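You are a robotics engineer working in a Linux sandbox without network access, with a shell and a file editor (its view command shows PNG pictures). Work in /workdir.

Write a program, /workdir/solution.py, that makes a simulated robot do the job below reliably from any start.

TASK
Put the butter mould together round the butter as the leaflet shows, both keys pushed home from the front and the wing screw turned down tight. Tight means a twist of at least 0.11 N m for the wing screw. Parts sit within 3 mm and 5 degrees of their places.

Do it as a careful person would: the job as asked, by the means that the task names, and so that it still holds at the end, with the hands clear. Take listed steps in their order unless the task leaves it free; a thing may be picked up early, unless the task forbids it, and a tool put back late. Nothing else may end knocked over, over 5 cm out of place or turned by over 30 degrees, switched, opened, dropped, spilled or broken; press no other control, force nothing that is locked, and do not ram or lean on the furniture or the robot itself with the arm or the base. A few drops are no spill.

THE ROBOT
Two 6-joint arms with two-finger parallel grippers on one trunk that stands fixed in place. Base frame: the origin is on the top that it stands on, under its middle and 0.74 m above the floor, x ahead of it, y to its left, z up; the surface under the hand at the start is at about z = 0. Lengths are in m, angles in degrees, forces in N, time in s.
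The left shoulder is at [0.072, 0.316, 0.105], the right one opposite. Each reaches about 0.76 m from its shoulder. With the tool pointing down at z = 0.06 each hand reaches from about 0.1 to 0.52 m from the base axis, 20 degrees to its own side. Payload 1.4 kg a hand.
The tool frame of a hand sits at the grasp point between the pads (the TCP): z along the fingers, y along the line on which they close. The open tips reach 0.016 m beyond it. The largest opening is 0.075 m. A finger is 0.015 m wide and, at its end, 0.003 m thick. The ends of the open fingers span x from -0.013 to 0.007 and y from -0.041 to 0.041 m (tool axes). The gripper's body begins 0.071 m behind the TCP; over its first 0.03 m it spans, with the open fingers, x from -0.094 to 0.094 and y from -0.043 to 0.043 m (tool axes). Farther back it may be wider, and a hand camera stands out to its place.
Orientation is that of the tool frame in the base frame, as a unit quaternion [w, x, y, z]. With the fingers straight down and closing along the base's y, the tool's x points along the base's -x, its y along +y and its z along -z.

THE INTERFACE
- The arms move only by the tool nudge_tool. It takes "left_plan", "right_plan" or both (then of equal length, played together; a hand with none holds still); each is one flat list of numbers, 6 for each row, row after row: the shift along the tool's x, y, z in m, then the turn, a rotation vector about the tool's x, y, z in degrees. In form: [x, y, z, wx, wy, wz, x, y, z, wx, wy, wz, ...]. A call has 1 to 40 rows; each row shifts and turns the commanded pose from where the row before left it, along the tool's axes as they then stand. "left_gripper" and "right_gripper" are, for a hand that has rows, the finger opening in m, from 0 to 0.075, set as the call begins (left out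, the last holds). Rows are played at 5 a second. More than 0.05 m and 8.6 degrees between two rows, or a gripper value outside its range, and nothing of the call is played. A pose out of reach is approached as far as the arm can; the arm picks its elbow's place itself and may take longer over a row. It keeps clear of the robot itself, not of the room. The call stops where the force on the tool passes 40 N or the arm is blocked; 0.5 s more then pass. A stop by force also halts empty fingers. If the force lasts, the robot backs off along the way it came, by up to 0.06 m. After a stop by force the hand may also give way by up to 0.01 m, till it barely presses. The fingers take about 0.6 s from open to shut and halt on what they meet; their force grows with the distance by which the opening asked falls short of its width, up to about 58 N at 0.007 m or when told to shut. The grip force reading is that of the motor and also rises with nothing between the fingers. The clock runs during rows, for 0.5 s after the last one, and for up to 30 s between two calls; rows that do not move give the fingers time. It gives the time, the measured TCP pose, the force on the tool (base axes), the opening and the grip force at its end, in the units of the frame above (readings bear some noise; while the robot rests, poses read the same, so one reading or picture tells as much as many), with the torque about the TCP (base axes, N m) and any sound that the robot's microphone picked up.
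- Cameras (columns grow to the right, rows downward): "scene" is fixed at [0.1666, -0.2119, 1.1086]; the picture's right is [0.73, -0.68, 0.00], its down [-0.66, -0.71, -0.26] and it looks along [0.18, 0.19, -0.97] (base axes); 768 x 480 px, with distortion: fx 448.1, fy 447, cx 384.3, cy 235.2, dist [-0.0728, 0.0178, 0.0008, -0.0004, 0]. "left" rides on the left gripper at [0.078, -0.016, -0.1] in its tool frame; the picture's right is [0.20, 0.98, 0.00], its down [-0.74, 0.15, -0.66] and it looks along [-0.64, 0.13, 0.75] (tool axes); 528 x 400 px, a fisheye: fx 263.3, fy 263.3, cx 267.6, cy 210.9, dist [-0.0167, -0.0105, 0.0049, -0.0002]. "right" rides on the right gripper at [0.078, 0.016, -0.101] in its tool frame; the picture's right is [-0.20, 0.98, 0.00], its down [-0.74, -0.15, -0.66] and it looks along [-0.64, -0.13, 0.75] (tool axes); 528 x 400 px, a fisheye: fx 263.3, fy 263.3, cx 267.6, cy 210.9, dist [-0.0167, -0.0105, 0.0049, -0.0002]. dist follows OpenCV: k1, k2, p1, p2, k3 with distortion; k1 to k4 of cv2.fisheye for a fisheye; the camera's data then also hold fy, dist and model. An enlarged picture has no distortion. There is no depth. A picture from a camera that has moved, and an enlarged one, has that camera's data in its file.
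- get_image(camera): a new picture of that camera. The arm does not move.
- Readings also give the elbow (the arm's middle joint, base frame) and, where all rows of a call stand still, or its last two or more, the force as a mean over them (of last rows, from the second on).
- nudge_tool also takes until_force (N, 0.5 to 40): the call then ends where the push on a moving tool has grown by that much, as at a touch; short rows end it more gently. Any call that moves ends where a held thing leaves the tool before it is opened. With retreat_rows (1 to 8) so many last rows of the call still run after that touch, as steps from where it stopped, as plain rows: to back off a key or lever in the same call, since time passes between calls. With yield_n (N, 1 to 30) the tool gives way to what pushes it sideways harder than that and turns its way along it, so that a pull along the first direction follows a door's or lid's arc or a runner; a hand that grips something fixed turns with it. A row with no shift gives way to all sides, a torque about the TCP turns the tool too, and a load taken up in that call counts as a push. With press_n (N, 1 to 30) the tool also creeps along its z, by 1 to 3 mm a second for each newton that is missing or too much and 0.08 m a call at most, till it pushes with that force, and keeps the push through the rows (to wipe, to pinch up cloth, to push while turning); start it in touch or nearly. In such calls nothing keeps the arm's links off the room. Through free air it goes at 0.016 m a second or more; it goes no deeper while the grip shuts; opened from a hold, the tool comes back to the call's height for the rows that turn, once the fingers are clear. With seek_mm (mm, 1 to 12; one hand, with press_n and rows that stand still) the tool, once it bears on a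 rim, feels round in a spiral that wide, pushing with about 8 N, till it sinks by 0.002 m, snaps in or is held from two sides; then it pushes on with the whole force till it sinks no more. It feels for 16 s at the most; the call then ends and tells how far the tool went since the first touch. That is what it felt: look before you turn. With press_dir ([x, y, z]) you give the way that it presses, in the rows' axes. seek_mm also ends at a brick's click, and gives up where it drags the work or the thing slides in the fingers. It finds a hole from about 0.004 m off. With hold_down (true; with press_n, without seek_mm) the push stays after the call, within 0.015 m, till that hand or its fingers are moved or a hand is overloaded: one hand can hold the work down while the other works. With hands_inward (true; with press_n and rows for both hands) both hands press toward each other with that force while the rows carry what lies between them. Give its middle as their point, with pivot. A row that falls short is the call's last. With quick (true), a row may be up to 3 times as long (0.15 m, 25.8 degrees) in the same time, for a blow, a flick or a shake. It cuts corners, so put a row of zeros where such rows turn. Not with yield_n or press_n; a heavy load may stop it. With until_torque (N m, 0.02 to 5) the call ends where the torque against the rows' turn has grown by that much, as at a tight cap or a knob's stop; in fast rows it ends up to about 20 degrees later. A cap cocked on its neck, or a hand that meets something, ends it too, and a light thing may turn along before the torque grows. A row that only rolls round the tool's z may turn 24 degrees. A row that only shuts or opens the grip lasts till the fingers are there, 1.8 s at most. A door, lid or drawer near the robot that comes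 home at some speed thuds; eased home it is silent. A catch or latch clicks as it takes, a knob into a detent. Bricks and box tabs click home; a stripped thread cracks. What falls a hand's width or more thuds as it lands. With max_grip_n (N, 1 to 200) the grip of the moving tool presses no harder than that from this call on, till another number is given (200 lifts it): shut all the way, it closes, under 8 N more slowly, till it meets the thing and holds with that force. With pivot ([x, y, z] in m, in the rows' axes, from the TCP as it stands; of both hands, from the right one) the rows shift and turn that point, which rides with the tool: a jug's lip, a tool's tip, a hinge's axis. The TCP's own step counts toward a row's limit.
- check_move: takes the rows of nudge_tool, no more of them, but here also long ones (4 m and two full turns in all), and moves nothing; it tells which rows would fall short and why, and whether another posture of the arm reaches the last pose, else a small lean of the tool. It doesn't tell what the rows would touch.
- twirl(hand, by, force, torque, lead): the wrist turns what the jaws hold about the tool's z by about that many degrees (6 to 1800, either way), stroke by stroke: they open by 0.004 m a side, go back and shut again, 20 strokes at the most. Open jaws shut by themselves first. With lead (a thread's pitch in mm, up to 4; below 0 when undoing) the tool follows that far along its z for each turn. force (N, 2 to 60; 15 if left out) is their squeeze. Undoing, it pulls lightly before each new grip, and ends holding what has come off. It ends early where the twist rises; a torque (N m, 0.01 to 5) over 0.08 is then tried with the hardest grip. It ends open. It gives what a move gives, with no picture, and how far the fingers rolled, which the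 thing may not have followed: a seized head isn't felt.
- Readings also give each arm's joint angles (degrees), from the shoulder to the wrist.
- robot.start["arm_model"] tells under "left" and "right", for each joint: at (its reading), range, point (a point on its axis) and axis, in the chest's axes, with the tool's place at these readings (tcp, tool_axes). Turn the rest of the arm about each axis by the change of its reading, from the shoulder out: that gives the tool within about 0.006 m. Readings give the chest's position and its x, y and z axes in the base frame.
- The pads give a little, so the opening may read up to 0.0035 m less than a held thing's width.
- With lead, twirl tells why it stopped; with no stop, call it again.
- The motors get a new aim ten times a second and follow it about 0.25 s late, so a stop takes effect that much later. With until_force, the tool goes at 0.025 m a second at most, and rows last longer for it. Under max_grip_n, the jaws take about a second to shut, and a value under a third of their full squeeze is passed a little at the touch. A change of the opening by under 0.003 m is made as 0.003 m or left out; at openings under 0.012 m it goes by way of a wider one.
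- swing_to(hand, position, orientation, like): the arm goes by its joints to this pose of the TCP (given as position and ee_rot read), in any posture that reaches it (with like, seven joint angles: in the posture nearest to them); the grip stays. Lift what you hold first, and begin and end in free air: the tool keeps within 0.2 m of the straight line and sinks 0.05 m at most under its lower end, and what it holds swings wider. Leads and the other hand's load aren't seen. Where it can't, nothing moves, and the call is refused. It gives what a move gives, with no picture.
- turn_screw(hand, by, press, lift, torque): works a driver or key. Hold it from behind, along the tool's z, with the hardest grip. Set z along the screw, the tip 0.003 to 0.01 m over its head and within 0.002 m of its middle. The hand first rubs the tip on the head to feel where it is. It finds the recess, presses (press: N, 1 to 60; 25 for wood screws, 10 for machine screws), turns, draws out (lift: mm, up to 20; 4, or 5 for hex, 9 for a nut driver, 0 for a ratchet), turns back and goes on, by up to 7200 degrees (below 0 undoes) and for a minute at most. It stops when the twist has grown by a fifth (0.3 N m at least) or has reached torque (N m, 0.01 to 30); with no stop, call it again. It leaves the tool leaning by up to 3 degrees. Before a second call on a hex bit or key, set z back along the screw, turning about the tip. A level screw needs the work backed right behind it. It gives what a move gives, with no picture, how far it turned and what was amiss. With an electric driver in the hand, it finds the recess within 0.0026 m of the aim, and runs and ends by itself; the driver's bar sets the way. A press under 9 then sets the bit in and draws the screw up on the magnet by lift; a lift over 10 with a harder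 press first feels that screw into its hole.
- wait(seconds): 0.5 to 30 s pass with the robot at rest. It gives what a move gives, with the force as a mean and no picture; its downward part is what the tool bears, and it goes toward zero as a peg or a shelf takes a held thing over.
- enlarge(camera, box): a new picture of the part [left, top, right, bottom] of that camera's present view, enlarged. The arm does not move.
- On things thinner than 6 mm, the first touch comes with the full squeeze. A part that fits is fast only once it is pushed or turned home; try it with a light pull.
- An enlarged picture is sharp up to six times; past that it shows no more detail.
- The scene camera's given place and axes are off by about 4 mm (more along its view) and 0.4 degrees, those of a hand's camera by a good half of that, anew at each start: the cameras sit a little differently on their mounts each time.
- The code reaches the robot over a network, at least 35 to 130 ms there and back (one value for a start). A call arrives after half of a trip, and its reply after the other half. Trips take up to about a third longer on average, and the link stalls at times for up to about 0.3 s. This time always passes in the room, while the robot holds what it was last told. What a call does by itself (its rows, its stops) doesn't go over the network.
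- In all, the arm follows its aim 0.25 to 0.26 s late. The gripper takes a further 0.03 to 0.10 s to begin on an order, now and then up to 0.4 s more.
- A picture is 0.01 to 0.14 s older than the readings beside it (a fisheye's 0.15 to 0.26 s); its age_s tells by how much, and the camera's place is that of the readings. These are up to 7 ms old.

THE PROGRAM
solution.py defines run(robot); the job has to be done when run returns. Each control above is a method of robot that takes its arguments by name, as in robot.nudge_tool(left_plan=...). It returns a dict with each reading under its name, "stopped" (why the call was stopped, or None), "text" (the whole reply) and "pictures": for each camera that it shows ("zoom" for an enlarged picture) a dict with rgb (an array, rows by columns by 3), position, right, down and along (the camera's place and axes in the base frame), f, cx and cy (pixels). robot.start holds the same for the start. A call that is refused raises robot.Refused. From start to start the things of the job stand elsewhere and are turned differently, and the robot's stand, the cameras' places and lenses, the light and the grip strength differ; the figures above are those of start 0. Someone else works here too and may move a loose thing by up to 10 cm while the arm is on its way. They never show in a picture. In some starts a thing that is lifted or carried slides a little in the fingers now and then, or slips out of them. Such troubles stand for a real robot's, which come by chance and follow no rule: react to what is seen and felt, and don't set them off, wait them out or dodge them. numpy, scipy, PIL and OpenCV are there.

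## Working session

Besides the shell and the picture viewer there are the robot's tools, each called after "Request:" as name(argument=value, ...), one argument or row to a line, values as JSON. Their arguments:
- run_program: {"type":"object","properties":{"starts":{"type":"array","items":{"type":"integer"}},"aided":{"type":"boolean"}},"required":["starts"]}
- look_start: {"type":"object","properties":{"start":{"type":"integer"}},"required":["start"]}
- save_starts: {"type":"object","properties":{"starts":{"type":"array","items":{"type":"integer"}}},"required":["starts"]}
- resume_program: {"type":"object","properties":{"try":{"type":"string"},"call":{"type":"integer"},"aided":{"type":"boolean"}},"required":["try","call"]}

Start 0 reads:
t: 0.0
left_position: [0.1945, 0.5251, 0.1119]
left_ee_rot: [-0.003, -0.005, 1.0, 0.0]
left_wrist_force: [0.7, 0.4, -0.5]
left_wrist_torque: [-0.03, 0.02, 0.02]
left_finger_gap: 0.075
left_gripper_force: 0.0
left_joint angles: [-51.5, 3.6, 0.0, 103.9, 72.7, 90.2, -51.0]
left_elbow: [0.0829, 0.3289, 0.3689]
right_position: [0.3975, -0.2957, 0.1193]
right_ee_rot: [-0.015, -0.001, 1.0, 0.004]
right_wrist_force: [-0.2, 0.9, -0.2]
right_wrist_torque: [0.03, -0.05, 0.01]
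right_finger_gap: 0.075
right_gripper_force: 0.2
right_joint angles: [0.5, 26.3, 0.0, 73.7, 81.7, 89.6, 0.4]
right_elbow: [0.197, -0.2991, 0.3421]
chest position: [0.0001, -0.0001, 0.1049]
chest axes: [[1.0, 0.0, 0.0], [0.0, 1.0, 0.0], [0.0, 0.0, 1.0]]
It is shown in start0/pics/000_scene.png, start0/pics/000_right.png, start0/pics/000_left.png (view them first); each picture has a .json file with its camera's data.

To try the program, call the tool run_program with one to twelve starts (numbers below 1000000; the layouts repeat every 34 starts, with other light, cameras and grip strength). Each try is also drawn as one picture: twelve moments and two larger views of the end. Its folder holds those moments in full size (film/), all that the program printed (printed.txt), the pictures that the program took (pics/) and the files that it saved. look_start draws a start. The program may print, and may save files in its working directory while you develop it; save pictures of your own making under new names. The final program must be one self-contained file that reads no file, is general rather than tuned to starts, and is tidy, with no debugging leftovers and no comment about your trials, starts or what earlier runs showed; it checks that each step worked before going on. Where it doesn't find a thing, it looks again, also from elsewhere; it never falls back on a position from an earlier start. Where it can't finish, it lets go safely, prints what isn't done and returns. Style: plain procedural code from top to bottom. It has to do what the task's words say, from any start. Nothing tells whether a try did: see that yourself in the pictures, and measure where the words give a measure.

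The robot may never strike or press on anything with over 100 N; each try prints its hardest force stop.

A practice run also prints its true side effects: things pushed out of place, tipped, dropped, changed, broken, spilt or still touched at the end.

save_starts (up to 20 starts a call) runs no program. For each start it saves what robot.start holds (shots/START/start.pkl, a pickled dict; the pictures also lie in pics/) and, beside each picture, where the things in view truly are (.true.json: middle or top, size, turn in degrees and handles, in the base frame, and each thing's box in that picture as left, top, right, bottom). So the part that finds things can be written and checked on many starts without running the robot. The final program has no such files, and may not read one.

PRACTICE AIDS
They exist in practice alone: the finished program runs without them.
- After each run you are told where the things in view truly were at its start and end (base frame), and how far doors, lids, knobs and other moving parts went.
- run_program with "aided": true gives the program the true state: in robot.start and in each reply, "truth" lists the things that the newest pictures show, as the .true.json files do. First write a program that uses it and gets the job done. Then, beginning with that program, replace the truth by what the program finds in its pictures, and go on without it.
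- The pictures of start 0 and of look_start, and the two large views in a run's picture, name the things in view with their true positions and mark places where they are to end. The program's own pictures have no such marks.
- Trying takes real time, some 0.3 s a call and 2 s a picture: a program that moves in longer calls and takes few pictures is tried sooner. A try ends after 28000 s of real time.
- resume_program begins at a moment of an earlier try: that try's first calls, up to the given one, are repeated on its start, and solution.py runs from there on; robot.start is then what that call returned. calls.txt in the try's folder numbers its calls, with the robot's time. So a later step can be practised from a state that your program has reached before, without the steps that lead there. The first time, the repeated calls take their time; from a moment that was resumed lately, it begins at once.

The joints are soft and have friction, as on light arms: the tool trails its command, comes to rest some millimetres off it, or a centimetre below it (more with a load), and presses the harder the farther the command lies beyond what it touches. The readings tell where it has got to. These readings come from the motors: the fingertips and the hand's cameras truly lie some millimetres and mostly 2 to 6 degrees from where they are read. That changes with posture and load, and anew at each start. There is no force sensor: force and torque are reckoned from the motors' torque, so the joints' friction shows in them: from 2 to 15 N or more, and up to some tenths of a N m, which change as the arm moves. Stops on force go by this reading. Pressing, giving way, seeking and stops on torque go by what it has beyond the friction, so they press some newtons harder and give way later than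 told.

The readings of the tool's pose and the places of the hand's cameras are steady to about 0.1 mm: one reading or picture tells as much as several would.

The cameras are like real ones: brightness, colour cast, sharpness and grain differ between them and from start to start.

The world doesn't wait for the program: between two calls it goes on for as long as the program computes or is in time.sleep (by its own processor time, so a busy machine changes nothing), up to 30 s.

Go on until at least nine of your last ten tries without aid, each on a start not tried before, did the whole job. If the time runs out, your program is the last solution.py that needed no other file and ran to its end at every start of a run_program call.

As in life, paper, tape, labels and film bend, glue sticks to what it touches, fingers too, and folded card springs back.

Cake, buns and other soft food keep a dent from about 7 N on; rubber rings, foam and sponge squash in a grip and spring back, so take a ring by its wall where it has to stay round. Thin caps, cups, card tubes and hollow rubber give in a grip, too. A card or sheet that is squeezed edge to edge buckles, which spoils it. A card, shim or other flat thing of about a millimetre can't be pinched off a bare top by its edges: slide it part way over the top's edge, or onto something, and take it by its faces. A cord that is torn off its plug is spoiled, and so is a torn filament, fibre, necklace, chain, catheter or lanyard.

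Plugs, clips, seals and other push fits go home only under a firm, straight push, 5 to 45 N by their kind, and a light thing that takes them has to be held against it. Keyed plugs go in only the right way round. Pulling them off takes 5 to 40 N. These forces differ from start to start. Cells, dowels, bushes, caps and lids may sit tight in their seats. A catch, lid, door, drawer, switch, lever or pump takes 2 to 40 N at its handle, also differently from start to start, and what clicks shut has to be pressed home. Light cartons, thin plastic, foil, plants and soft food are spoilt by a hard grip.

```bash
cd /workdir; ls -laR . | head -50; cat start0/pics/*.json; nproc; free -g; python3 -c "import cv2, scipy, numpy; print(cv2.__version__, scipy.__version__, numpy.__version__)"
```

```text
.:
total 16
drwxr-xr-x  4 agent agent 4096 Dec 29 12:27 .
drwxr-xr-x 22 root  root  4096 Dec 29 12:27 ..
drwxr-xr-x  2 agent agent 4096 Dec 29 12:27 pics
drwxr-xr-x  3 agent agent 4096 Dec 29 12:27 start0

./pics:
total 8
drwxr-xr-x 2 agent agent 4096 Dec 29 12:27 .
drwxr-xr-x 4 agent agent 4096 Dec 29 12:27 ..

./start0:
total 12
drwxr-xr-x 3 agent agent 4096 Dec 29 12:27 .
drwxr-xr-x 4 agent agent 4096 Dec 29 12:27 ..
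drwxr-xr-x 2 agent agent 4096 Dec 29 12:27 pics

./start0/pics:
total 1072
drwxr-xr-x 2 agent agent   4096 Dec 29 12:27 .
drwxr-xr-x 3 agent agent   4096 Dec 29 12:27 ..
-rw-r--r-- 1 agent agent    276 Jan  1  1970 000_left.json
-rw-r--r-- 1 agent agent 237056 Jan  1  1970 000_left.png
-rw-r--r-- 1 agent agent    277 Jan  1  1970 000_right.json
-rw-r--r-- 1 agent agent 270067 Jan  1  1970 000_right.png
-rw-r--r-- 1 agent agent    278 Jan  1  1970 000_scene.json
-rw-r--r-- 1 agent agent 568289 Jan  1  1970 000_scene.png
{"position": [0.1177, 0.5086, 0.2132], "right": [-0.2124, 0.9772, 0.0026], "down": [0.7413, 0.1593, 0.6521], "along": [0.6368, 0.1404, -0.7582], "f": 263.3, "cx": 267.6, "cy": 210.9, "fy": 263.3, "dist": [-0.0167, -0.0105, 0.0049, -0.0002], "model": "fisheye", "age_s": 0.246}{"position": [0.3229, -0.2803, 0.2215], "right": [0.2016, 0.9794, 0.0021], "down": [0.7589, -0.1575, 0.6319], "along": [0.6193, -0.1258, -0.775], "f": 263.3, "cx": 267.6, "cy": 210.9, "fy": 263.3, "dist": [-0.0167, -0.0105, 0.0049, -0.0002], "model": "fisheye", "age_s": 0.202}{"position": [0.1666, -0.2119, 1.1086], "right": [0.7341, -0.6791, 0.0], "down": [-0.6554, -0.7085, -0.2618], "along": [0.1778, 0.1922, -0.9651], "f": 448.1, "cx": 384.3, "cy": 235.2, "fy": 447.0, "dist": [-0.0728, 0.0178, 0.0008, -0.0004, 0], "model": "radial", "age_s": 0.055}2
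               total        used        free      shared  buff/cache   available
Mem:               3           0           3           0           0           3
Swap:              0           0           0
4.12.0 1.16.1 2.3.5
```

View /workdir/start0/pics/000_scene.png

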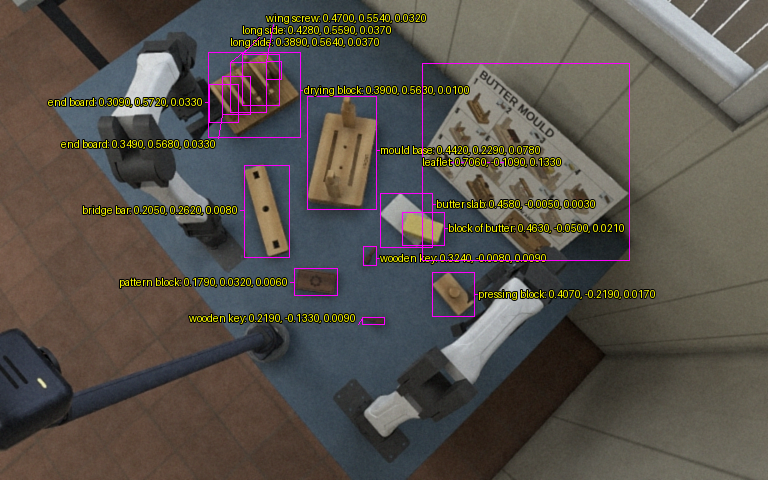

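View /workdir/start0/pics/000_right.png

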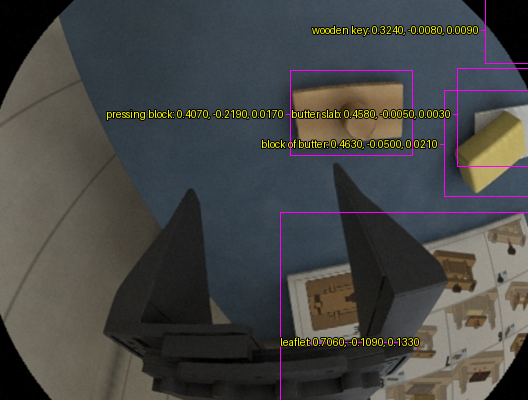

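View /workdir/start0/pics/000_left.png

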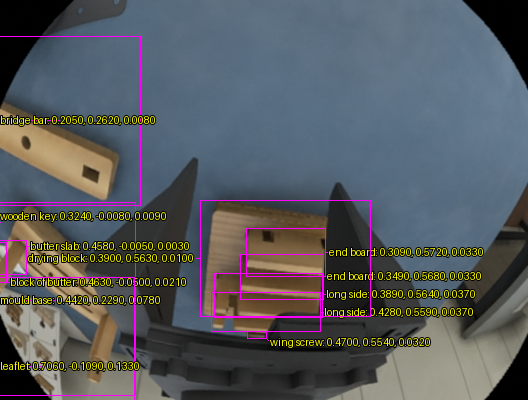

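```bash
cd /workdir; cat > solution.py <<'EOF'
import pickle
import numpy as np
from PIL import Image
def run(robot):
    s = robot.start
    for k, v in s.items():
        if k not in ('pictures',):
            print(k, ':', v)
    print({k: {a: b for a, b in v.items() if a != 'rgb'} for k, v in s['pictures'].items()})
    for box in ([420,55,635,265],[450,60,560,160],[420,120,530,210],[500,110,630,210],[470,170,600,265],[200,45,310,140],[295,90,385,215],[230,160,345,300],[350,185,480,330]):
        r = robot.enlarge(camera='scene', box=box)
        z = r['pictures']['zoom']
        print(box, z['rgb'].shape, {a: b for a, b in z.items() if a != 'rgb'}, r['text'])
EOF
```

```text
(no output)
```

Request:
run_program(
  starts=[0],
  aided=true,
)

```text
start 0: the program ran to its end; ended at 0 s after 9 calls; force stops 0; side effects: none; picture: runs/001_start0/film.png
truly, at the start (base frame, m): mould base middle [0.442, 0.229, 0.078], turned 38.0 degrees; pattern block middle [0.179, 0.032, 0.006], turned 130.0 degrees; block of butter middle [0.463, -0.05, 0.021], turned 118.0 degrees; pressing block middle [0.407, -0.219, 0.017], turned 86.0 degrees; long side middle [0.389, 0.564, 0.037], turned -96.0 degrees; end board middle [0.309, 0.572, 0.033], turned -96.0 degrees; wooden key middle [0.324, -0.008, 0.009], turned -73.0 degrees; long side middle [0.428, 0.559, 0.037], turned -96.0 degrees; end board middle [0.349, 0.568, 0.033], turned -96.0 degrees; wooden key middle [0.219, -0.133, 0.009], turned 38.0 degrees; bridge bar middle [0.205, 0.262, 0.008], turned 66.0 degrees; wing screw middle [0.47, 0.554, 0.032], turned -96.0 degrees; drying block middle [0.39, 0.563, 0.01], turned -96.0 degrees; butter slab middle [0.458, -0.005, 0.003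], turned -85.0 degrees; leaflet middle [0.706, -0.109, 0.133], turned -90.0 degrees
truly, at the end (base frame, m): mould base middle [0.442, 0.229, 0.078], turned 38.0 degrees; pattern block middle [0.179, 0.032, 0.006], turned 130.0 degrees; block of butter middle [0.463, -0.05, 0.021], turned 118.0 degrees; pressing block middle [0.407, -0.219, 0.017], turned 86.0 degrees; long side middle [0.389, 0.564, 0.037], turned -96.0 degrees; end board middle [0.309, 0.572, 0.033], turned -96.0 degrees; wooden key middle [0.324, -0.008, 0.009], turned -73.0 degrees; long side middle [0.428, 0.559, 0.037], turned -96.0 degrees; end board middle [0.349, 0.568, 0.033], turned -96.0 degrees; wooden key middle [0.219, -0.133, 0.009], turned 38.0 degrees; bridge bar middle [0.205, 0.262, 0.008], turned 66.0 degrees; wing screw middle [0.47, 0.554, 0.032], turned -96.0 degrees; drying block middle [0.39, 0.563, 0.01], turned -96.0 degrees; butter slab middle [0.458, -0.005, 0.003], turned -85.0 degrees; leaflet middle [0.706, -0.109, 0.133], turned -90.0 degrees
([ 0.1666, -0.2119,  1.1086]), 'right': array([ 0.7341, -0.6791,  0.    ]), 'down': array([-0.6554, -0.7085, -0.2618]), 'along': array([ 0.1778,  0.1922, -0.9651]), 'f': 2066.1, 'cx': -182.7, 'cy': 829.0, 'age_s': 0.054} 4.61 times; it has an f, cx and cy of its own
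[420, 120, 530, 210] (480, 768, 3) {'position': array([ 0.1666, -0.2119,  1.1086]), 'right': array([ 0.7341, -0.6791,  0.    ]), 'down': array([-0.6554, -0.7085, -0.2618]), 'along': array([ 0.1778,  0.1922, -0.9651]), 'f': 2344.3, 'cx': -95.9, 'cy': 612.4, 'age_s': 0.037} 5.23 times; it has an f, cx and cy of its own
[500, 110, 630, 210] (480, 768, 3) {'position': array([ 0.1666, -0.2119,  1.1086]), 'right': array([ 0.7341, -0.6791,  0.    ]), 'down': array([-0.6554, -0.7085, -0.2618]), 'along': array([ 0.1778,  0.1922, -0.9651]), 'f': 2073.1, 'cx': -469.7, 'cy': 597.5, 'age_s': 0.054} 4.63 times; it has an f, cx and cy of its own
[470, 170, 600, 265] (480, 768, 3) {'position': array([ 0.1666, -0.2119,  1.1086]), 'right': array([ 0.7341, -0.6791,  0.    ]), 'down': array([-0.6554, -0.7085, -0.2618]), 'along': array([ 0.1778,  0.1922, -0.9651]), 'f': 2217.3, 'cx': -372.7, 'cy': 329.9, 'age_s': 0.027} 4.95 times; it has an f, cx and cy of its own
[200, 45, 310, 140] (480, 768, 3) {'position': array([ 0.1666, -0.2119,  1.1086]), 'right': array([ 0.7341, -0.6791,  0.    ]), 'down': array([-0.6554, -0.7085, -0.2618]), 'along': array([ 0.1778,  0.1922, -0.9651]), 'f': 2156.9, 'cx': 1018.3, 'cy': 941.7, 'age_s': 0.044} 4.81 times; it has an f, cx and cy of its own
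[295, 90, 385, 215] (480, 768, 3) {'position': array([ 0.1666, -0.2119,  1.1086]), 'right': array([ 0.7341, -0.6791,  0.    ]), 'down': array([-0.6554, -0.7085, -0.2618]), 'along': array([ 0.1778,  0.1922, -0.9651]), 'f': 1693.9, 'cx': 553.2, 'cy': 556.5, 'age_s': 0.027} 3.78 times; it has an f, cx and cy of its own
[230, 160, 345, 300] (480, 768, 3) {'position': array([ 0.1666, -0.2119,  1.1086]), 'right': array([ 0.7341, -0.6791,  0.    ]), 'down': array([-0.6554, -0.7085, -0.2618]), 'along': array([ 0.1778,  0.1922, -0.9651]), 'f': 1517.0, 'cx': 714.4, 'cy': 258.0, 'age_s': 0.043} 3.39 times; it has an f, cx and cy of its own
[350, 185, 480, 330] (480, 768, 3) {'position': array([ 0.1666, -0.2119,  1.1086]), 'right': array([ 0.7341, -0.6791,  0.    ]), 'down': array([-0.6554, -0.7085, -0.2618]), 'along': array([ 0.1778,  0.1922, -0.9651]), 'f': 1471.5, 'cx': 282.3, 'cy': 166.0, 'age_s': 0.05} 3.28 times; it has an f, cx and cy of its own
```

Request:
save_starts(
  starts=[0,1,2,3,4,5,6,7,8,9,10,11,12,13,14,15,16,17,18,19],
)

```text
shots/0: start.pkl, pics/000_scene.true.json, pics/000_right.true.json, pics/000_left.true.json
shots/1: start.pkl, pics/000_scene.true.json, pics/000_right.true.json, pics/000_left.true.json
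shots/2: start.pkl, pics/000_scene.true.json, pics/000_right.true.json, pics/000_left.true.json
shots/3: start.pkl, pics/000_scene.true.json, pics/000_right.true.json, pics/000_left.true.json
shots/4: start.pkl, pics/000_scene.true.json, pics/000_right.true.json, pics/000_left.true.json
shots/5: start.pkl, pics/000_scene.true.json, pics/000_right.true.json, pics/000_left.true.json
shots/6: start.pkl, pics/000_scene.true.json, pics/000_right.true.json, pics/000_left.true.json
shots/7: start.pkl, pics/000_scene.true.json, pics/000_right.true.json, pics/000_left.true.json
shots/8: start.pkl, pics/000_scene.true.json, pics/000_right.true.json, pics/000_left.true.json
shots/9: start.pkl, pics/000_scene.true.json, pics/000_right.true.json, pics/000_left.true.json
shots/10: start.pkl, pics/000_scene.true.json, pics/000_right.true.json, pics/000_left.true.json
shots/11: start.pkl, pics/000_scene.true.json, pics/000_right.true.json, pics/000_left.true.json
shots/12: start.pkl, pics/000_scene.true.json, pics/000_right.true.json, pics/000_left.true.json
shots/13: start.pkl, pics/000_scene.true.json, pics/000_right.true.json, pics/000_left.true.json
shots/14: start.pkl, pics/000_scene.true.json, pics/000_right.true.json, pics/000_left.true.json
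shots/15: start.pkl, pics/000_scene.true.json, pics/000_right.true.json, pics/000_left.true.json
shots/16: start.pkl, pics/000_scene.true.json, pics/000_right.true.json, pics/000_left.true.json
shots/17: start.pkl, pics/000_scene.true.json, pics/000_right.true.json, pics/000_left.true.json
shots/18: start.pkl, pics/000_scene.true.json, pics/000_right.true.json, pics/000_left.true.json
shots/19: start.pkl, pics/000_scene.true.json, pics/000_right.true.json, pics/000_left.true.json
```

```bash
cd /workdir; ls -R runs | head -60; cat runs/001_start0/printed.txt | cut -c1-3000 | head -40; cat runs/001_start0/calls.txt; cat shots/0/pics/000_scene.true.json
```

```text
runs:
001_start0

runs/001_start0:
calls.txt
film
film.png
pics
printed.txt
solution.py

runs/001_start0/film:
00_0s.png
01_0s.png
02_0s.png
03_0s.png
04_0s.png
05_0s.png
06_0s.png
07_0s.png
08_0s.png
09_0s.png
10_0s.png
11_0s.png

runs/001_start0/pics:
000_left.json
000_left.png
000_right.json
000_right.png
000_scene.json
000_scene.png
001_zoom.json
001_zoom.png
002_zoom.json
002_zoom.png
003_zoom.json
003_zoom.png
004_zoom.json
004_zoom.png
005_zoom.json
005_zoom.png
006_zoom.json
006_zoom.png
007_zoom.json
007_zoom.png
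008_zoom.json
008_zoom.png
009_zoom.json
009_zoom.png
stopped : None
text : t: 0.0
left_position: [0.1945, 0.5251, 0.1119]
left_ee_rot: [-0.003, -0.005, 1.0, 0.0]
left_wrist_force: [0.7, 0.4, -0.5]
left_wrist_torque: [-0.03, 0.02, 0.02]
left_finger_gap: 0.075
left_gripper_force: 0.0
left_joint angles: [-51.5, 3.6, 0.0, 103.9, 72.7, 90.2, -51.0]
left_elbow: [0.0829, 0.3289, 0.3689]
right_position: [0.3975, -0.2957, 0.1193]
right_ee_rot: [-0.015, -0.001, 1.0, 0.004]
right_wrist_force: [-0.2, 0.9, -0.2]
right_wrist_torque: [0.03, -0.05, 0.01]
right_finger_gap: 0.075
right_gripper_force: 0.2
right_joint angles: [0.5, 26.3, 0.0, 73.7, 81.7, 89.6, 0.4]
right_elbow: [0.197, -0.2991, 0.3421]
chest position: [0.0001, -0.0001, 0.1049]
chest axes: [[1.0, 0.0, 0.0], [0.0, 1.0, 0.0], [0.0, 0.0, 1.0]]
t : 0.0
left_position : [0.1945, 0.5251, 0.1119]
left_ee_rot : [-0.003, -0.005, 1.0, 0.0]
left_wrist_force : [0.7, 0.4, -0.5]
left_wrist_torque : [-0.03, 0.02, 0.02]
left_finger_gap : 0.075
left_gripper_force : 0.0
left_joint angles : [-51.5, 3.6, 0.0, 103.9, 72.7, 90.2, -51.0]
left_elbow : [0.0829, 0.3289, 0.3689]
right_position : [0.3975, -0.2957, 0.1193]
right_ee_rot : [-0.015, -0.001, 1.0, 0.004]
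right_wrist_force : [-0.2, 0.9, -0.2]
right_wrist_torque : [0.03, -0.05, 0.01]
right_finger_gap : 0.075
right_gripper_force : 0.2
right_joint angles : [0.5, 26.3, 0.0, 73.7, 81.7, 89.6, 0.4]
right_elbow : [0.197, -0.2991, 0.3421]
chest position : [0.0001, -0.0001, 0.1049]
chest axes : [[1.0, 0.0, 0.0], [0.0, 1.0, 0.0], [0.0, 0.0, 1.0]]
truth : [{'name': 'mould base', 'centre': [0.442, 0.229, 0.078], 'size': [0.25, 0.14, 0.156], 'yaw': 38.0, 'tilt': 0, 'foot_top_z': [0.0, 0.157]}, {'name': 'pattern block', 'centre': [0.179, 0.032, 0.006], 'size': [0.098, 0.052, 0.012], 'yaw': 130.0, 'tilt': 0, 'foot_top_z': [0.0, 0.012]}, {'name': 'block of butter', 'centre': [0.463, -0.05, 0.021], 'size': [0.095, 0.05, 0.032], 'yaw': 118.0, 'tilt': 0, 'foot_top_z': [0.005, 0.037]}, {'name': 'pressing block', 'centre': [0.407, -0.219, 0.017], 'size': [0.098, 0.052, 0.034], 'yaw': 86.0, 'tilt': 0, 'foot_top_z': [0.0, 0.034]}, {'name': 'long side', 'centre': [0.389, 0.564, 0.037], 'size': [0.15, 0.01, 0.064], 'yaw': -96.0, 'tilt': 0, 'foot_top_z': [0.005, 0.069]}, {'name': 'end board', 'centre': [0.309, 0.572, 0.033], 'size': [0.104, 0.01, 0.056], 'yaw': -96.0, 'tilt': 0, 'foot_top_z': [0.005, 0.061]}, {'name': 'wooden key', 'centre': [0.324, -0.008, 0.009], 'size': [0.014, 0.053, 0.018], 'yaw': -73.0, 'tilt': 0, 'foot_top_z': [0.0, 0.018]}, {'name': 'long side', 'centre': [0.428, 0.559, 0.037], 'size': [0.15, 0.01, 0.064], 'yaw': -96.0, 'tilt': 0, 'foot_top_z': [0.005, 0.069]}, {'name': 'end board', 'centre': [0.349, 0.568, 0.033], 'size': [0.104, 0.01, 0.056], 'yaw': -96.0, 'tilt': 0, 'foot_top_z': [0.005, 0.061]}, {'name': 'wooden key', 'centre': [0.219, -0.133, 0.009], 'size': [0.014, 0.053, 0.018], 'yaw': 38.0, 'tilt': 0, 'foot_top_z': [0.0, 0.018]}, {'name': 'bridge bar', 'centre': [0.205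, 0.262, 0.008], 'size': [0.248, 0.054, 0.016], 'yaw': 66.0, 'tilt': 0, 'foot_top_z': [0.0, 0.016]}, {'name': 'wing screw', 'centre': [0.47, 0.554, 0.032], 'size': [0.05, 0.026, 0.054], 'yaw': -96.0, 'tilt': 0, 'foot_top_z': [0.005, 0.059]}, {'name': 'drying block', 'centre': [0.39, 0.563, 0.01], 'size': [0.18, 0.207, 0.019], 'yaw': -96.0, 'tilt': 0, 'foot_top_z': [0.0, 0.019]}, {'name': 'butter slab', 'centre': [0.458, -0.005, 0.003], 'size': [0.13, 0.08, 0.005], 'yaw': -85.0, 'tilt': 0, 'foot_top_z': [0.0, 0.005]}, {'name': 'leaflet', 'centre': [0.706, -0.109, 0.133], 'size': [0.42, 0.193, 0.265], 'yaw': -90.0, 'tilt': 0, 'foot_top_z': [0.0, 0.265]}]
1 0.1 s enlarge
2 0.1 s enlarge
3 0.1 s enlarge
4 0.2 s enlarge
5 0.2 s enlarge
6 0.3 s enlarge
7 0.3 s enlarge
8 0.4 s enlarge
9 0.4 s enlarge
{"time_s": 0.0, "things": [{"name": "mould base", "centre": [0.442, 0.229, 0.078], "size": [0.25, 0.14, 0.156], "yaw": 38.0, "tilt": 0, "foot_top_z": [0.0, 0.157], "box": [307, 96, 376, 209]}, {"name": "pattern block", "centre": [0.179, 0.032, 0.006], "size": [0.098, 0.052, 0.012], "yaw": 130.0, "tilt": 0, "foot_top_z": [0.0, 0.012], "box": [294, 268, 337, 295]}, {"name": "block of butter", "centre": [0.463, -0.05, 0.021], "size": [0.095, 0.05, 0.032], "yaw": 118.0, "tilt": 0, "foot_top_z": [0.005, 0.037], "box": [402, 212, 444, 245]}, {"name": "pressing block", "centre": [0.407, -0.219, 0.017], "size": [0.098, 0.052, 0.034], "yaw": 86.0, "tilt": 0, "foot_top_z": [0.0, 0.034], "box": [432, 272, 474, 316]}, {"name": "long side", "centre": [0.389, 0.564, 0.037], "size": [0.15, 0.01, 0.064], "yaw": -96.0, "tilt": 0, "foot_top_z": [0.005, 0.069], "box": [230, 62, 266, 112]}, {"name": "end board", "centre": [0.309, 0.572, 0.033], "size": [0.104, 0.01, 0.056], "yaw": -96.0, "tilt": 0, "foot_top_z":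 [0.005, 0.061], "box": [209, 84, 238, 122]}, {"name": "wooden key", "centre": [0.324, -0.008, 0.009], "size": [0.014, 0.053, 0.018], "yaw": -73.0, "tilt": 0, "foot_top_z": [0.0, 0.018], "box": [363, 246, 376, 265]}, {"name": "long side", "centre": [0.428, 0.559, 0.037], "size": [0.15, 0.01, 0.064], "yaw": -96.0, "tilt": 0, "foot_top_z": [0.005, 0.069], "box": [242, 54, 279, 105]}, {"name": "end board", "centre": [0.349, 0.568, 0.033], "size": [0.104, 0.01, 0.056], "yaw": -96.0, "tilt": 0, "foot_top_z": [0.005, 0.061], "box": [222, 76, 250, 114]}, {"name": "wooden key", "centre": [0.219, -0.133, 0.009], "size": [0.014, 0.053, 0.018], "yaw": 38.0, "tilt": 0, "foot_top_z": [0.0, 0.018], "box": [362, 317, 384, 324]}, {"name": "bridge bar", "centre": [0.205, 0.262, 0.008], "size": [0.248, 0.054, 0.016], "yaw": 66.0, "tilt": 0, "foot_top_z": [0.0, 0.016], "box": [244, 165, 289, 257]}, {"name": "wing screw", "centre": [0.47, 0.554, 0.032], "size": [0.05, 0.026, 0.054], "yaw": -96.0, "tilt": 0, "foot_top_z": [0.005, 0.059], "box": [266, 61, 281, 79]}, {"name": "drying block", "centre": [0.39, 0.563, 0.01], "size": [0.18, 0.207, 0.019], "yaw": -96.0, "tilt": 0, "foot_top_z": [0.0, 0.019], "box": [208, 52, 300, 137]}, {"name": "butter slab", "centre": [0.458, -0.005, 0.003], "size": [0.13, 0.08, 0.005], "yaw": -85.0, "tilt": 0, "foot_top_z": [0.0, 0.005], "box": [380, 193, 432, 247]}, {"name": "leaflet", "centre": [0.706, -0.109, 0.133], "size": [0.42, 0.193, 0.265], "yaw": -90.0, "tilt": 0, "foot_top_z": [0.0, 0.265], "box": [422, 63, 629, 260]}]}
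```

View /workdir/runs/001_start0/film.png

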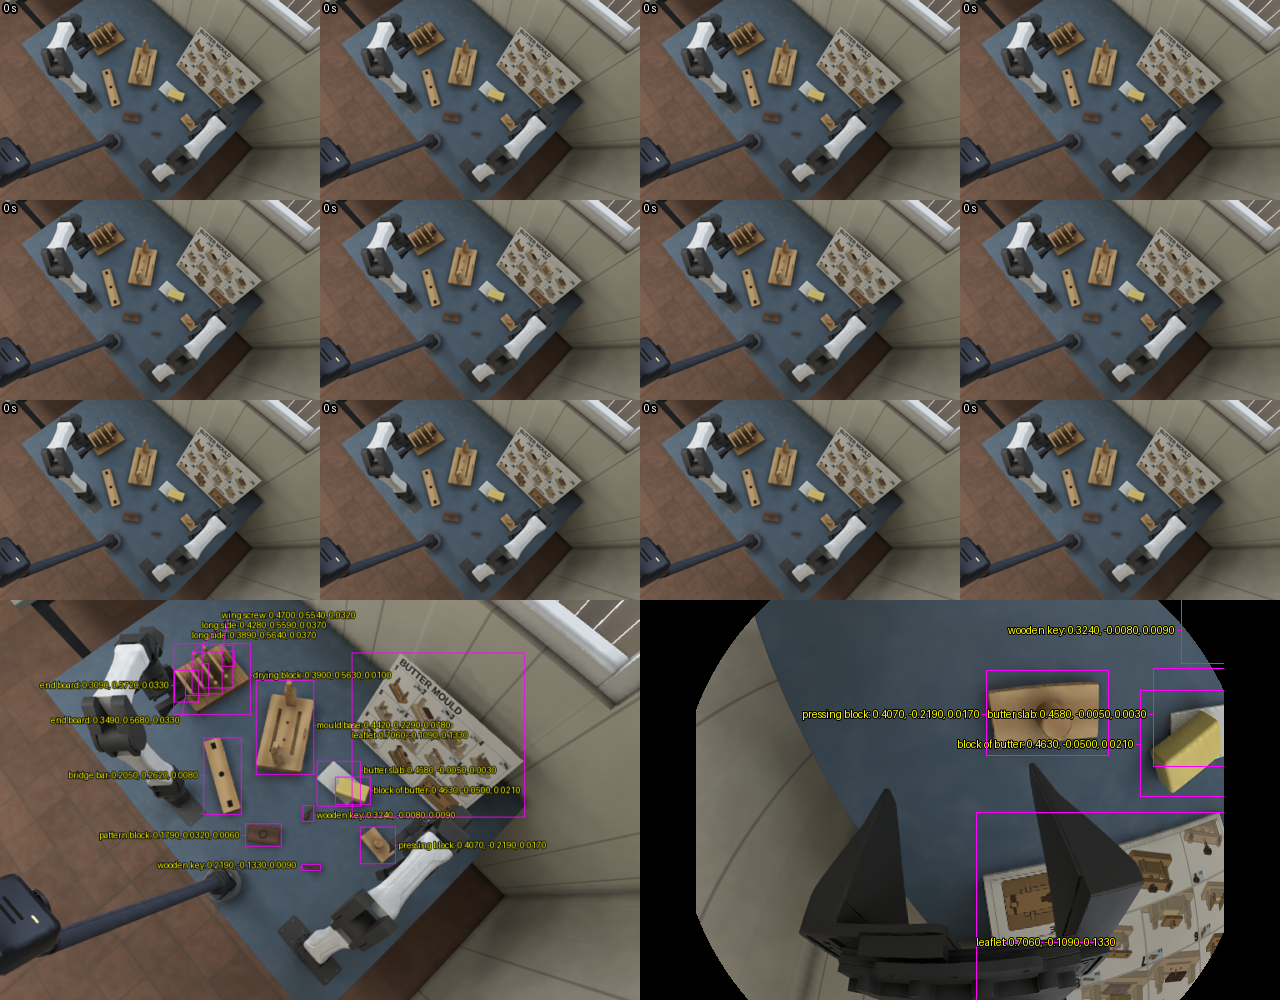

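```bash
cd /workdir; mkdir -p w; grep -n "arm_model" runs/001_start0/printed.txt | cut -c1-4000; python3 -c "
import pickle
s=pickle.load(open('shots/0/start.pkl','rb'))
print(s.keys())
import pprint
pprint.pprint(s['arm_model'],width=200)
print({k:{a:b for a,b in v.items() if a!='rgb'} for k,v in s['pictures'].items()})
"
```

```text
41:arm_model : {'left': {'at': [-51.54, 3.62, 0.0, 103.88, 72.7, 90.2, -50.98], 'range': [[-148.0, 173.0], [-88.0, 118.0], [0.0, 0.0], [2.0, 175.0], [-88.0, 88.0], [2.0, 178.0], [-118.0, 118.0]], 'point': [[0.06, 0.3, -0.0409], [0.0725, 0.3156, 0.0], [0.0725, 0.3156, 0.0], [0.0828, 0.3287, 0.2635], [0.2394, 0.5258, 0.2471], [0.2638, 0.5565, 0.1729], [0.239, 0.5256, 0.1378]], 'axis': [[0.0, 0.0, -1.0], [-0.783, 0.622, 0.0], [0.0, 0.0, 0.0], [-0.783, 0.622, 0.0], [-0.783, 0.622, 0.0], [0.622, 0.783, -0.0034], [0.0048, 0.0005, 1.0]], 'slides': [False, False, False, False, False, False, False], 'tcp': [0.1944, 0.5251, 0.007], 'tool_axes': [[-0.9999, -0.0097, 0.0048], [-0.0097, 1.0, -0.0004], [-0.0048, -0.0005, -1.0]]}, 'right': {'at': [0.47, 26.31, 0.0, 73.71, 81.68, 89.59, 0.37], 'range': [[-148.0, 173.0], [-88.0, 118.0], [0.0, 0.0], [2.0, 175.0], [-88.0, 88.0], [2.0, 178.0], [-118.0, 118.0]], 'point': [[0.06, -0.3, -0.0409], [0.08, -0.2998, 0.0], [0.08, -0.2998, 0.0], [0.197, -0.2989, 0.2367], [0.4487, -0.2968, 0.2532], [0.486, -0.2965, 0.178], [0.4455, -0.2966, 0.1439]], 'axis': [[0.0, 0.0, 1.0], [-0.0082, 1.0, 0.0], [0.0, 0.0, 0.0], [-0.0082, 1.0, 0.0], [-0.0082, 1.0, 0.0], [-0.9995, -0.0082, 0.0297], [-0.0297, 0.0068, -0.9995]], 'slides': [False, False, False, False, False, False, False], 'tcp': [0.3976, -0.2958, 0.0143], 'tool_axes': [[-0.9996, -0.0018, 0.0297], [-0.0016, 1.0, 0.0069], [-0.0297, 0.0068, -0.9995]]}}
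dict_keys(['stopped', 'text', 't', 'left_position', 'left_ee_rot', 'left_wrist_force', 'left_wrist_torque', 'left_finger_gap', 'left_gripper_force', 'left_joint angles', 'left_elbow', 'right_position', 'right_ee_rot', 'right_wrist_force', 'right_wrist_torque', 'right_finger_gap', 'right_gripper_force', 'right_joint angles', 'right_elbow', 'chest position', 'chest axes', 'pictures', 'arm_model'])
{'left': {'at': [-51.54, 3.62, 0.0, 103.88, 72.7, 90.2, -50.98],
          'axis': [[0.0, 0.0, -1.0], [-0.783, 0.622, 0.0], [0.0, 0.0, 0.0], [-0.783, 0.622, 0.0], [-0.783, 0.622, 0.0], [0.622, 0.783, -0.0034], [0.0048, 0.0005, 1.0]],
          'point': [[0.06, 0.3, -0.0409], [0.0725, 0.3156, 0.0], [0.0725, 0.3156, 0.0], [0.0828, 0.3287, 0.2635], [0.2394, 0.5258, 0.2471], [0.2638, 0.5565, 0.1729], [0.239, 0.5256, 0.1378]],
          'range': [[-148.0, 173.0], [-88.0, 118.0], [0.0, 0.0], [2.0, 175.0], [-88.0, 88.0], [2.0, 178.0], [-118.0, 118.0]],
          'slides': [False, False, False, False, False, False, False],
          'tcp': [0.1944, 0.5251, 0.007],
          'tool_axes': [[-0.9999, -0.0097, 0.0048], [-0.0097, 1.0, -0.0004], [-0.0048, -0.0005, -1.0]]},
 'right': {'at': [0.47, 26.31, 0.0, 73.71, 81.68, 89.59, 0.37],
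           'axis': [[0.0, 0.0, 1.0], [-0.0082, 1.0, 0.0], [0.0, 0.0, 0.0], [-0.0082, 1.0, 0.0], [-0.0082, 1.0, 0.0], [-0.9995, -0.0082, 0.0297], [-0.0297, 0.0068, -0.9995]],
           'point': [[0.06, -0.3, -0.0409], [0.08, -0.2998, 0.0], [0.08, -0.2998, 0.0], [0.197, -0.2989, 0.2367], [0.4487, -0.2968, 0.2532], [0.486, -0.2965, 0.178], [0.4455, -0.2966, 0.1439]],
           'range': [[-148.0, 173.0], [-88.0, 118.0], [0.0, 0.0], [2.0, 175.0], [-88.0, 88.0], [2.0, 178.0], [-118.0, 118.0]],
           'slides': [False, False, False, False, False, False, False],
           'tcp': [0.3976, -0.2958, 0.0143],
           'tool_axes': [[-0.9996, -0.0018, 0.0297], [-0.0016, 1.0, 0.0069], [-0.0297, 0.0068, -0.9995]]}}
{'scene': {'position': array([ 0.1666, -0.2119,  1.1086]), 'right': array([ 0.7341, -0.6791,  0.    ]), 'down': array([-0.6554, -0.7085, -0.2618]), 'along': array([ 0.1778,  0.1922, -0.9651]), 'f': 448.1, 'cx': 384.3, 'cy': 235.2, 'fy': 447.0, 'dist': array([-0.0728,  0.0178,  0.0008, -0.0004,  0.    ]), 'model': 'radial', 'age_s': 0.055}, 'right': {'position': array([ 0.3229, -0.2803,  0.2215]), 'right': array([0.2016, 0.9794, 0.0021]), 'down': array([ 0.7589, -0.1575,  0.6319]), 'along': array([ 0.6193, -0.1258, -0.775 ]), 'f': 263.3, 'cx': 267.6, 'cy': 210.9, 'fy': 263.3, 'dist': array([-0.0167, -0.0105,  0.0049, -0.0002]), 'model': 'fisheye', 'age_s': 0.202}, 'left': {'position': array([0.1177, 0.5086, 0.2132]), 'right': array([-0.2124,  0.9772,  0.0026]), 'down': array([0.7413, 0.1593, 0.6521]), 'along': array([ 0.6368,  0.1404, -0.7582]), 'f': 263.3, 'cx': 267.6, 'cy': 210.9, 'fy': 263.3, 'dist': array([-0.0167, -0.0105,  0.0049, -0.0002]), 'model': 'fisheye', 'age_s': 0.246}}
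```

View /workdir/runs/001_start0/pics/001_zoom.png

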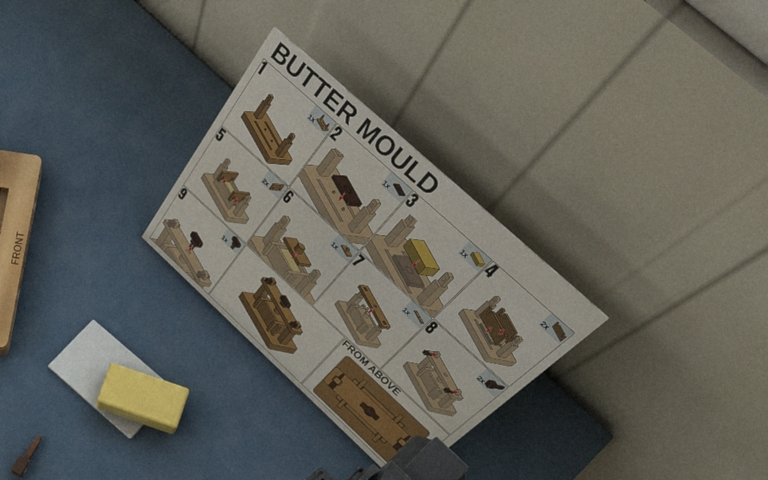

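```bash
cd /workdir; python3 -c "
from PIL import Image
for i in (2,3,4,5):
    im=Image.open(f'runs/001_start0/pics/00{i}_zoom.png').resize((1536,960),Image.LANCZOS).rotate(41,Image.BICUBIC,expand=True)
    im.save(f'w/z{i}.png')
ims=[Image.open(f'runs/001_start0/pics/00{i}_zoom.png') for i in (6,7,8,9)]
W=Image.new('RGB',(1536,960))
for k,im in enumerate(ims): W.paste(im,((k%2)*768,(k//2)*480))
W.save('w/a.png')
"
```

```text
(no output)
```

View /workdir/w/z4.png

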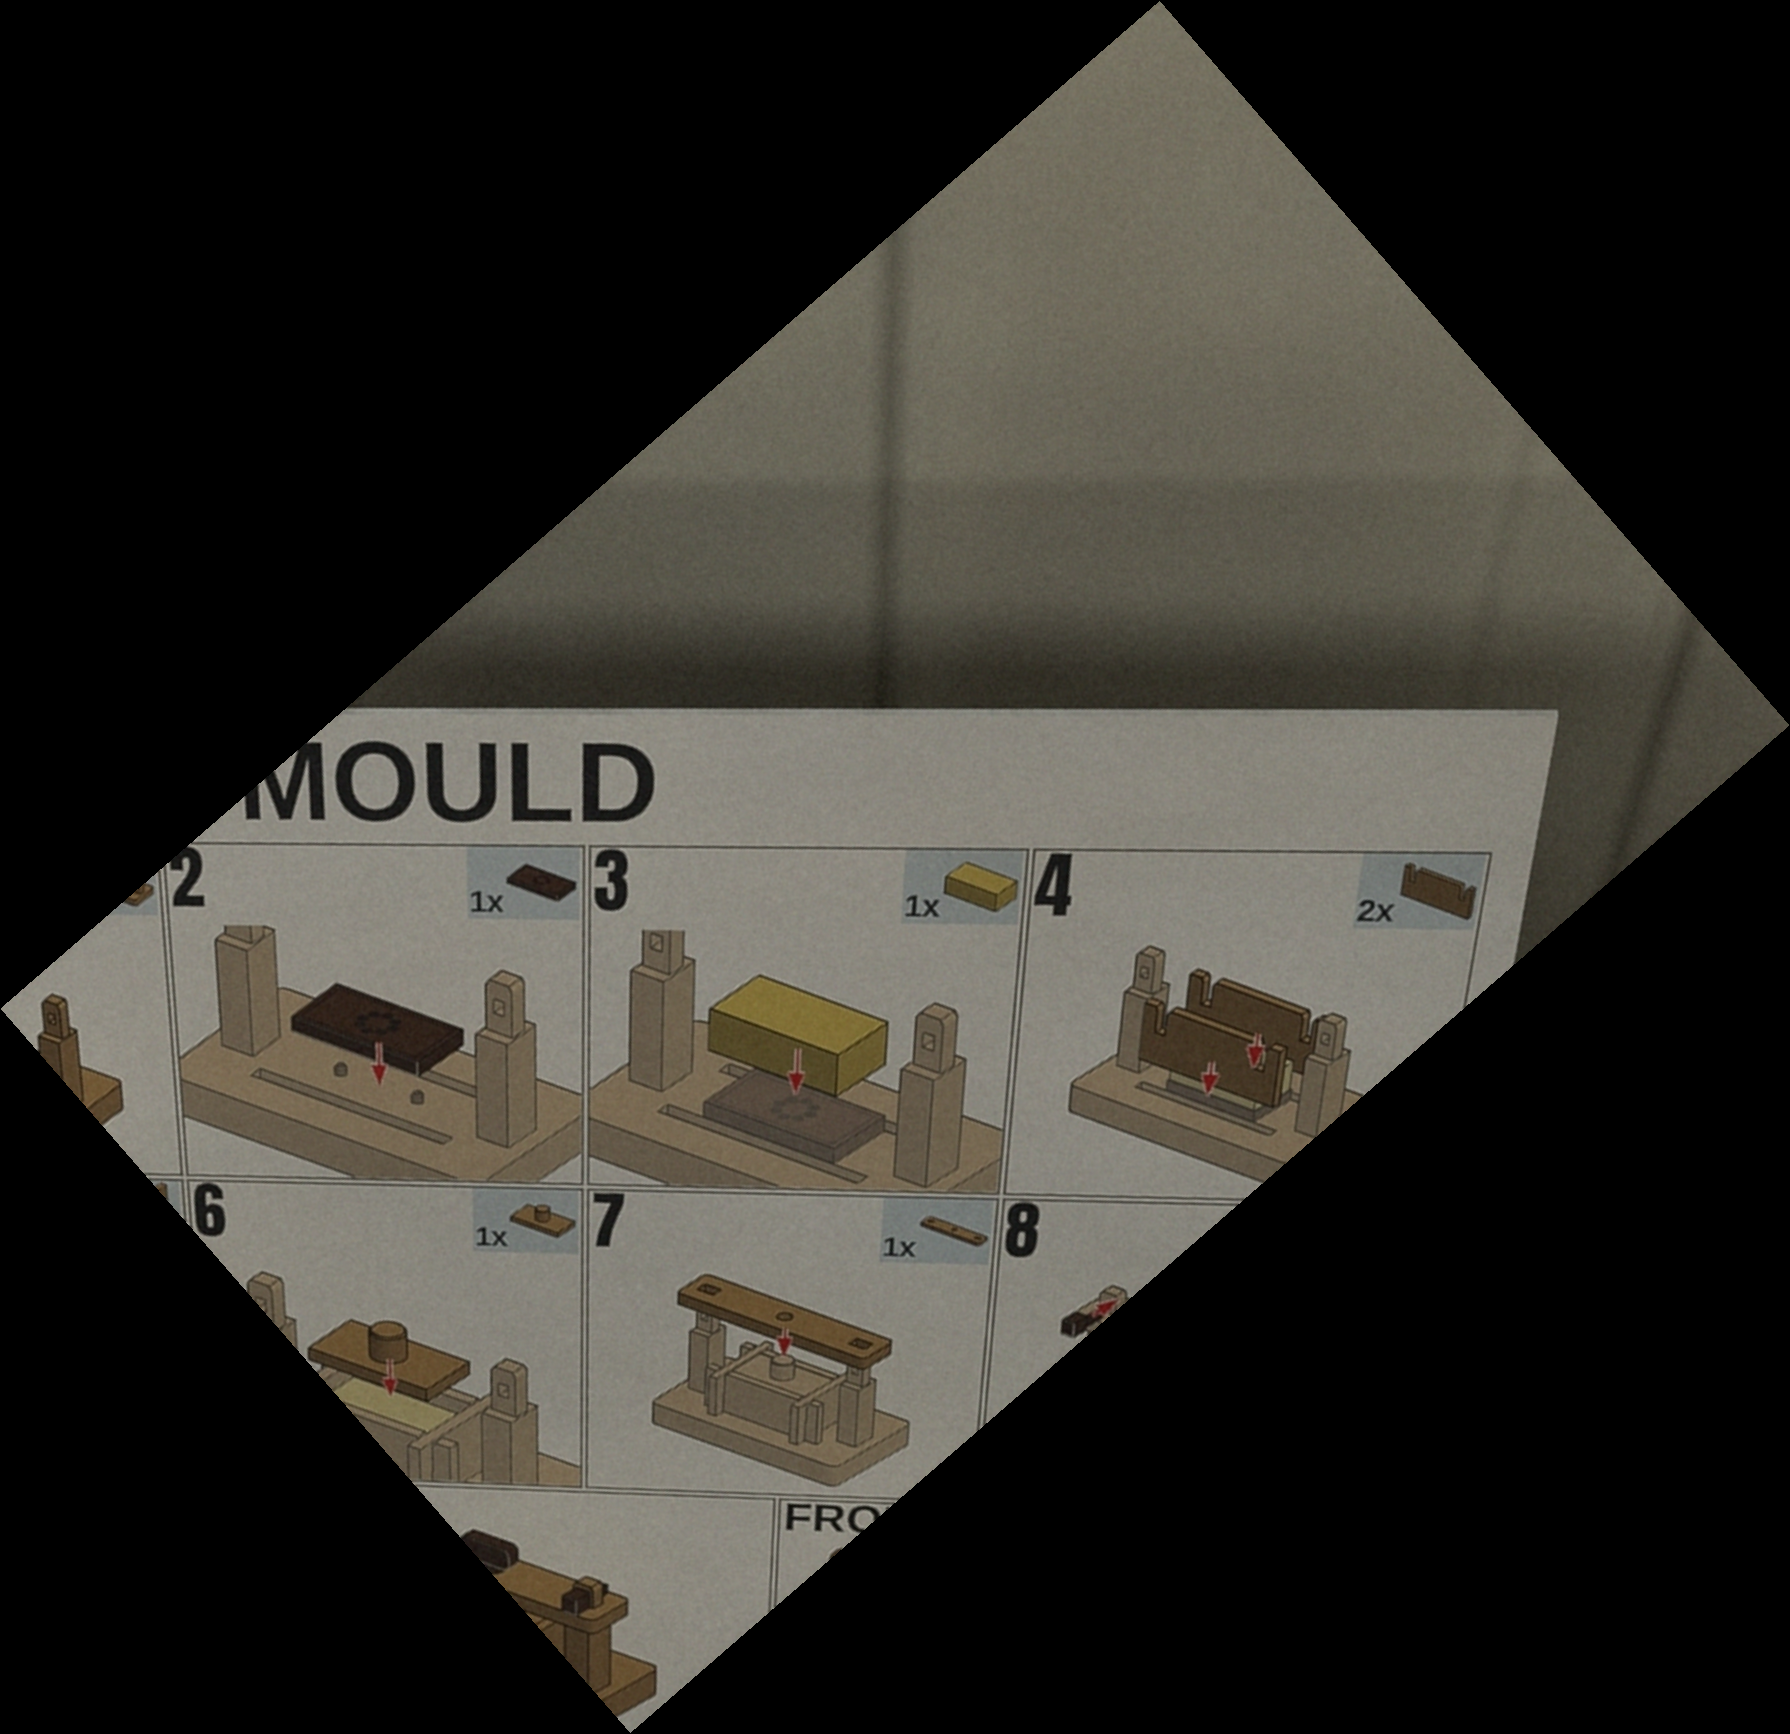

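View /workdir/w/a.png

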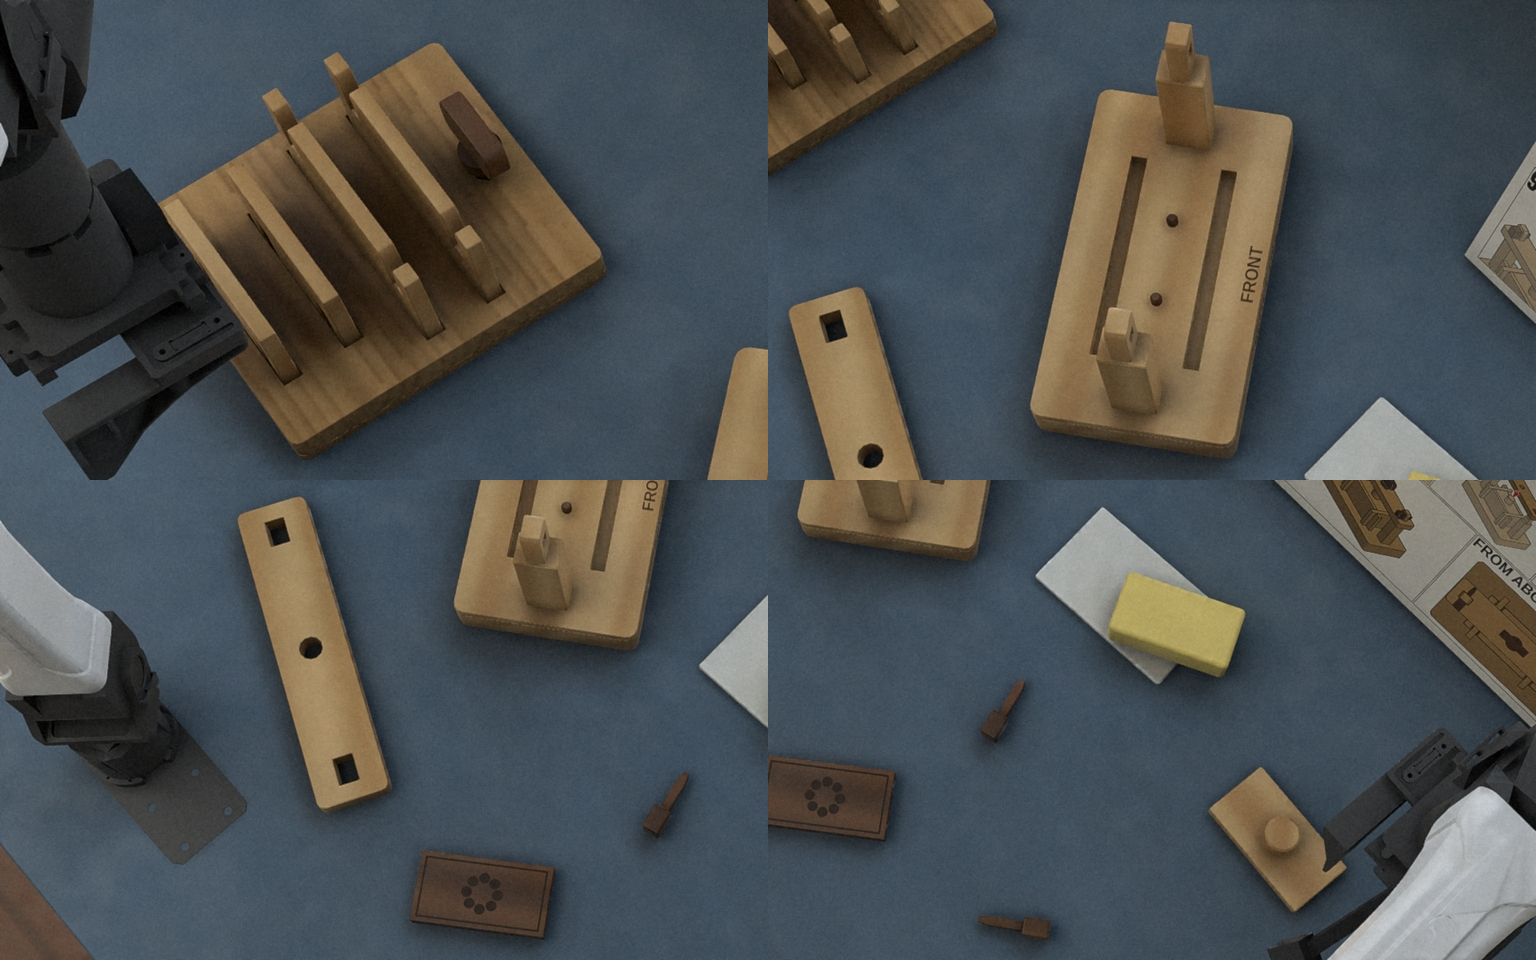

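```bash
cd /workdir; python3 -c "
from PIL import Image
a=Image.open('runs/001_start0/pics/003_zoom.png').resize((1536,960),Image.LANCZOS).rotate(41,Image.BICUBIC,expand=True).crop((450,400,1500,1300))
b=Image.open('runs/001_start0/pics/005_zoom.png').resize((1536,960),Image.LANCZOS).rotate(41,Image.BICUBIC,expand=True).crop((350,450,1400,1350))
W=Image.new('RGB',(2100,900)); W.paste(a,(0,0)); W.paste(b,(1050,0)); W=W.point(lambda v:min(255,int(v*1.6))); W.save('w/a.png')
W=Image.new('RGB',(4*512,5*320))
for i in range(20):
    W.paste(Image.open(f'shots/{i}/pics/000_scene.png').resize((512,320),Image.LANCZOS),((i%4)*512,(i//4)*320))
W.save('w/b.png')
"
```

```text
(no output)
```

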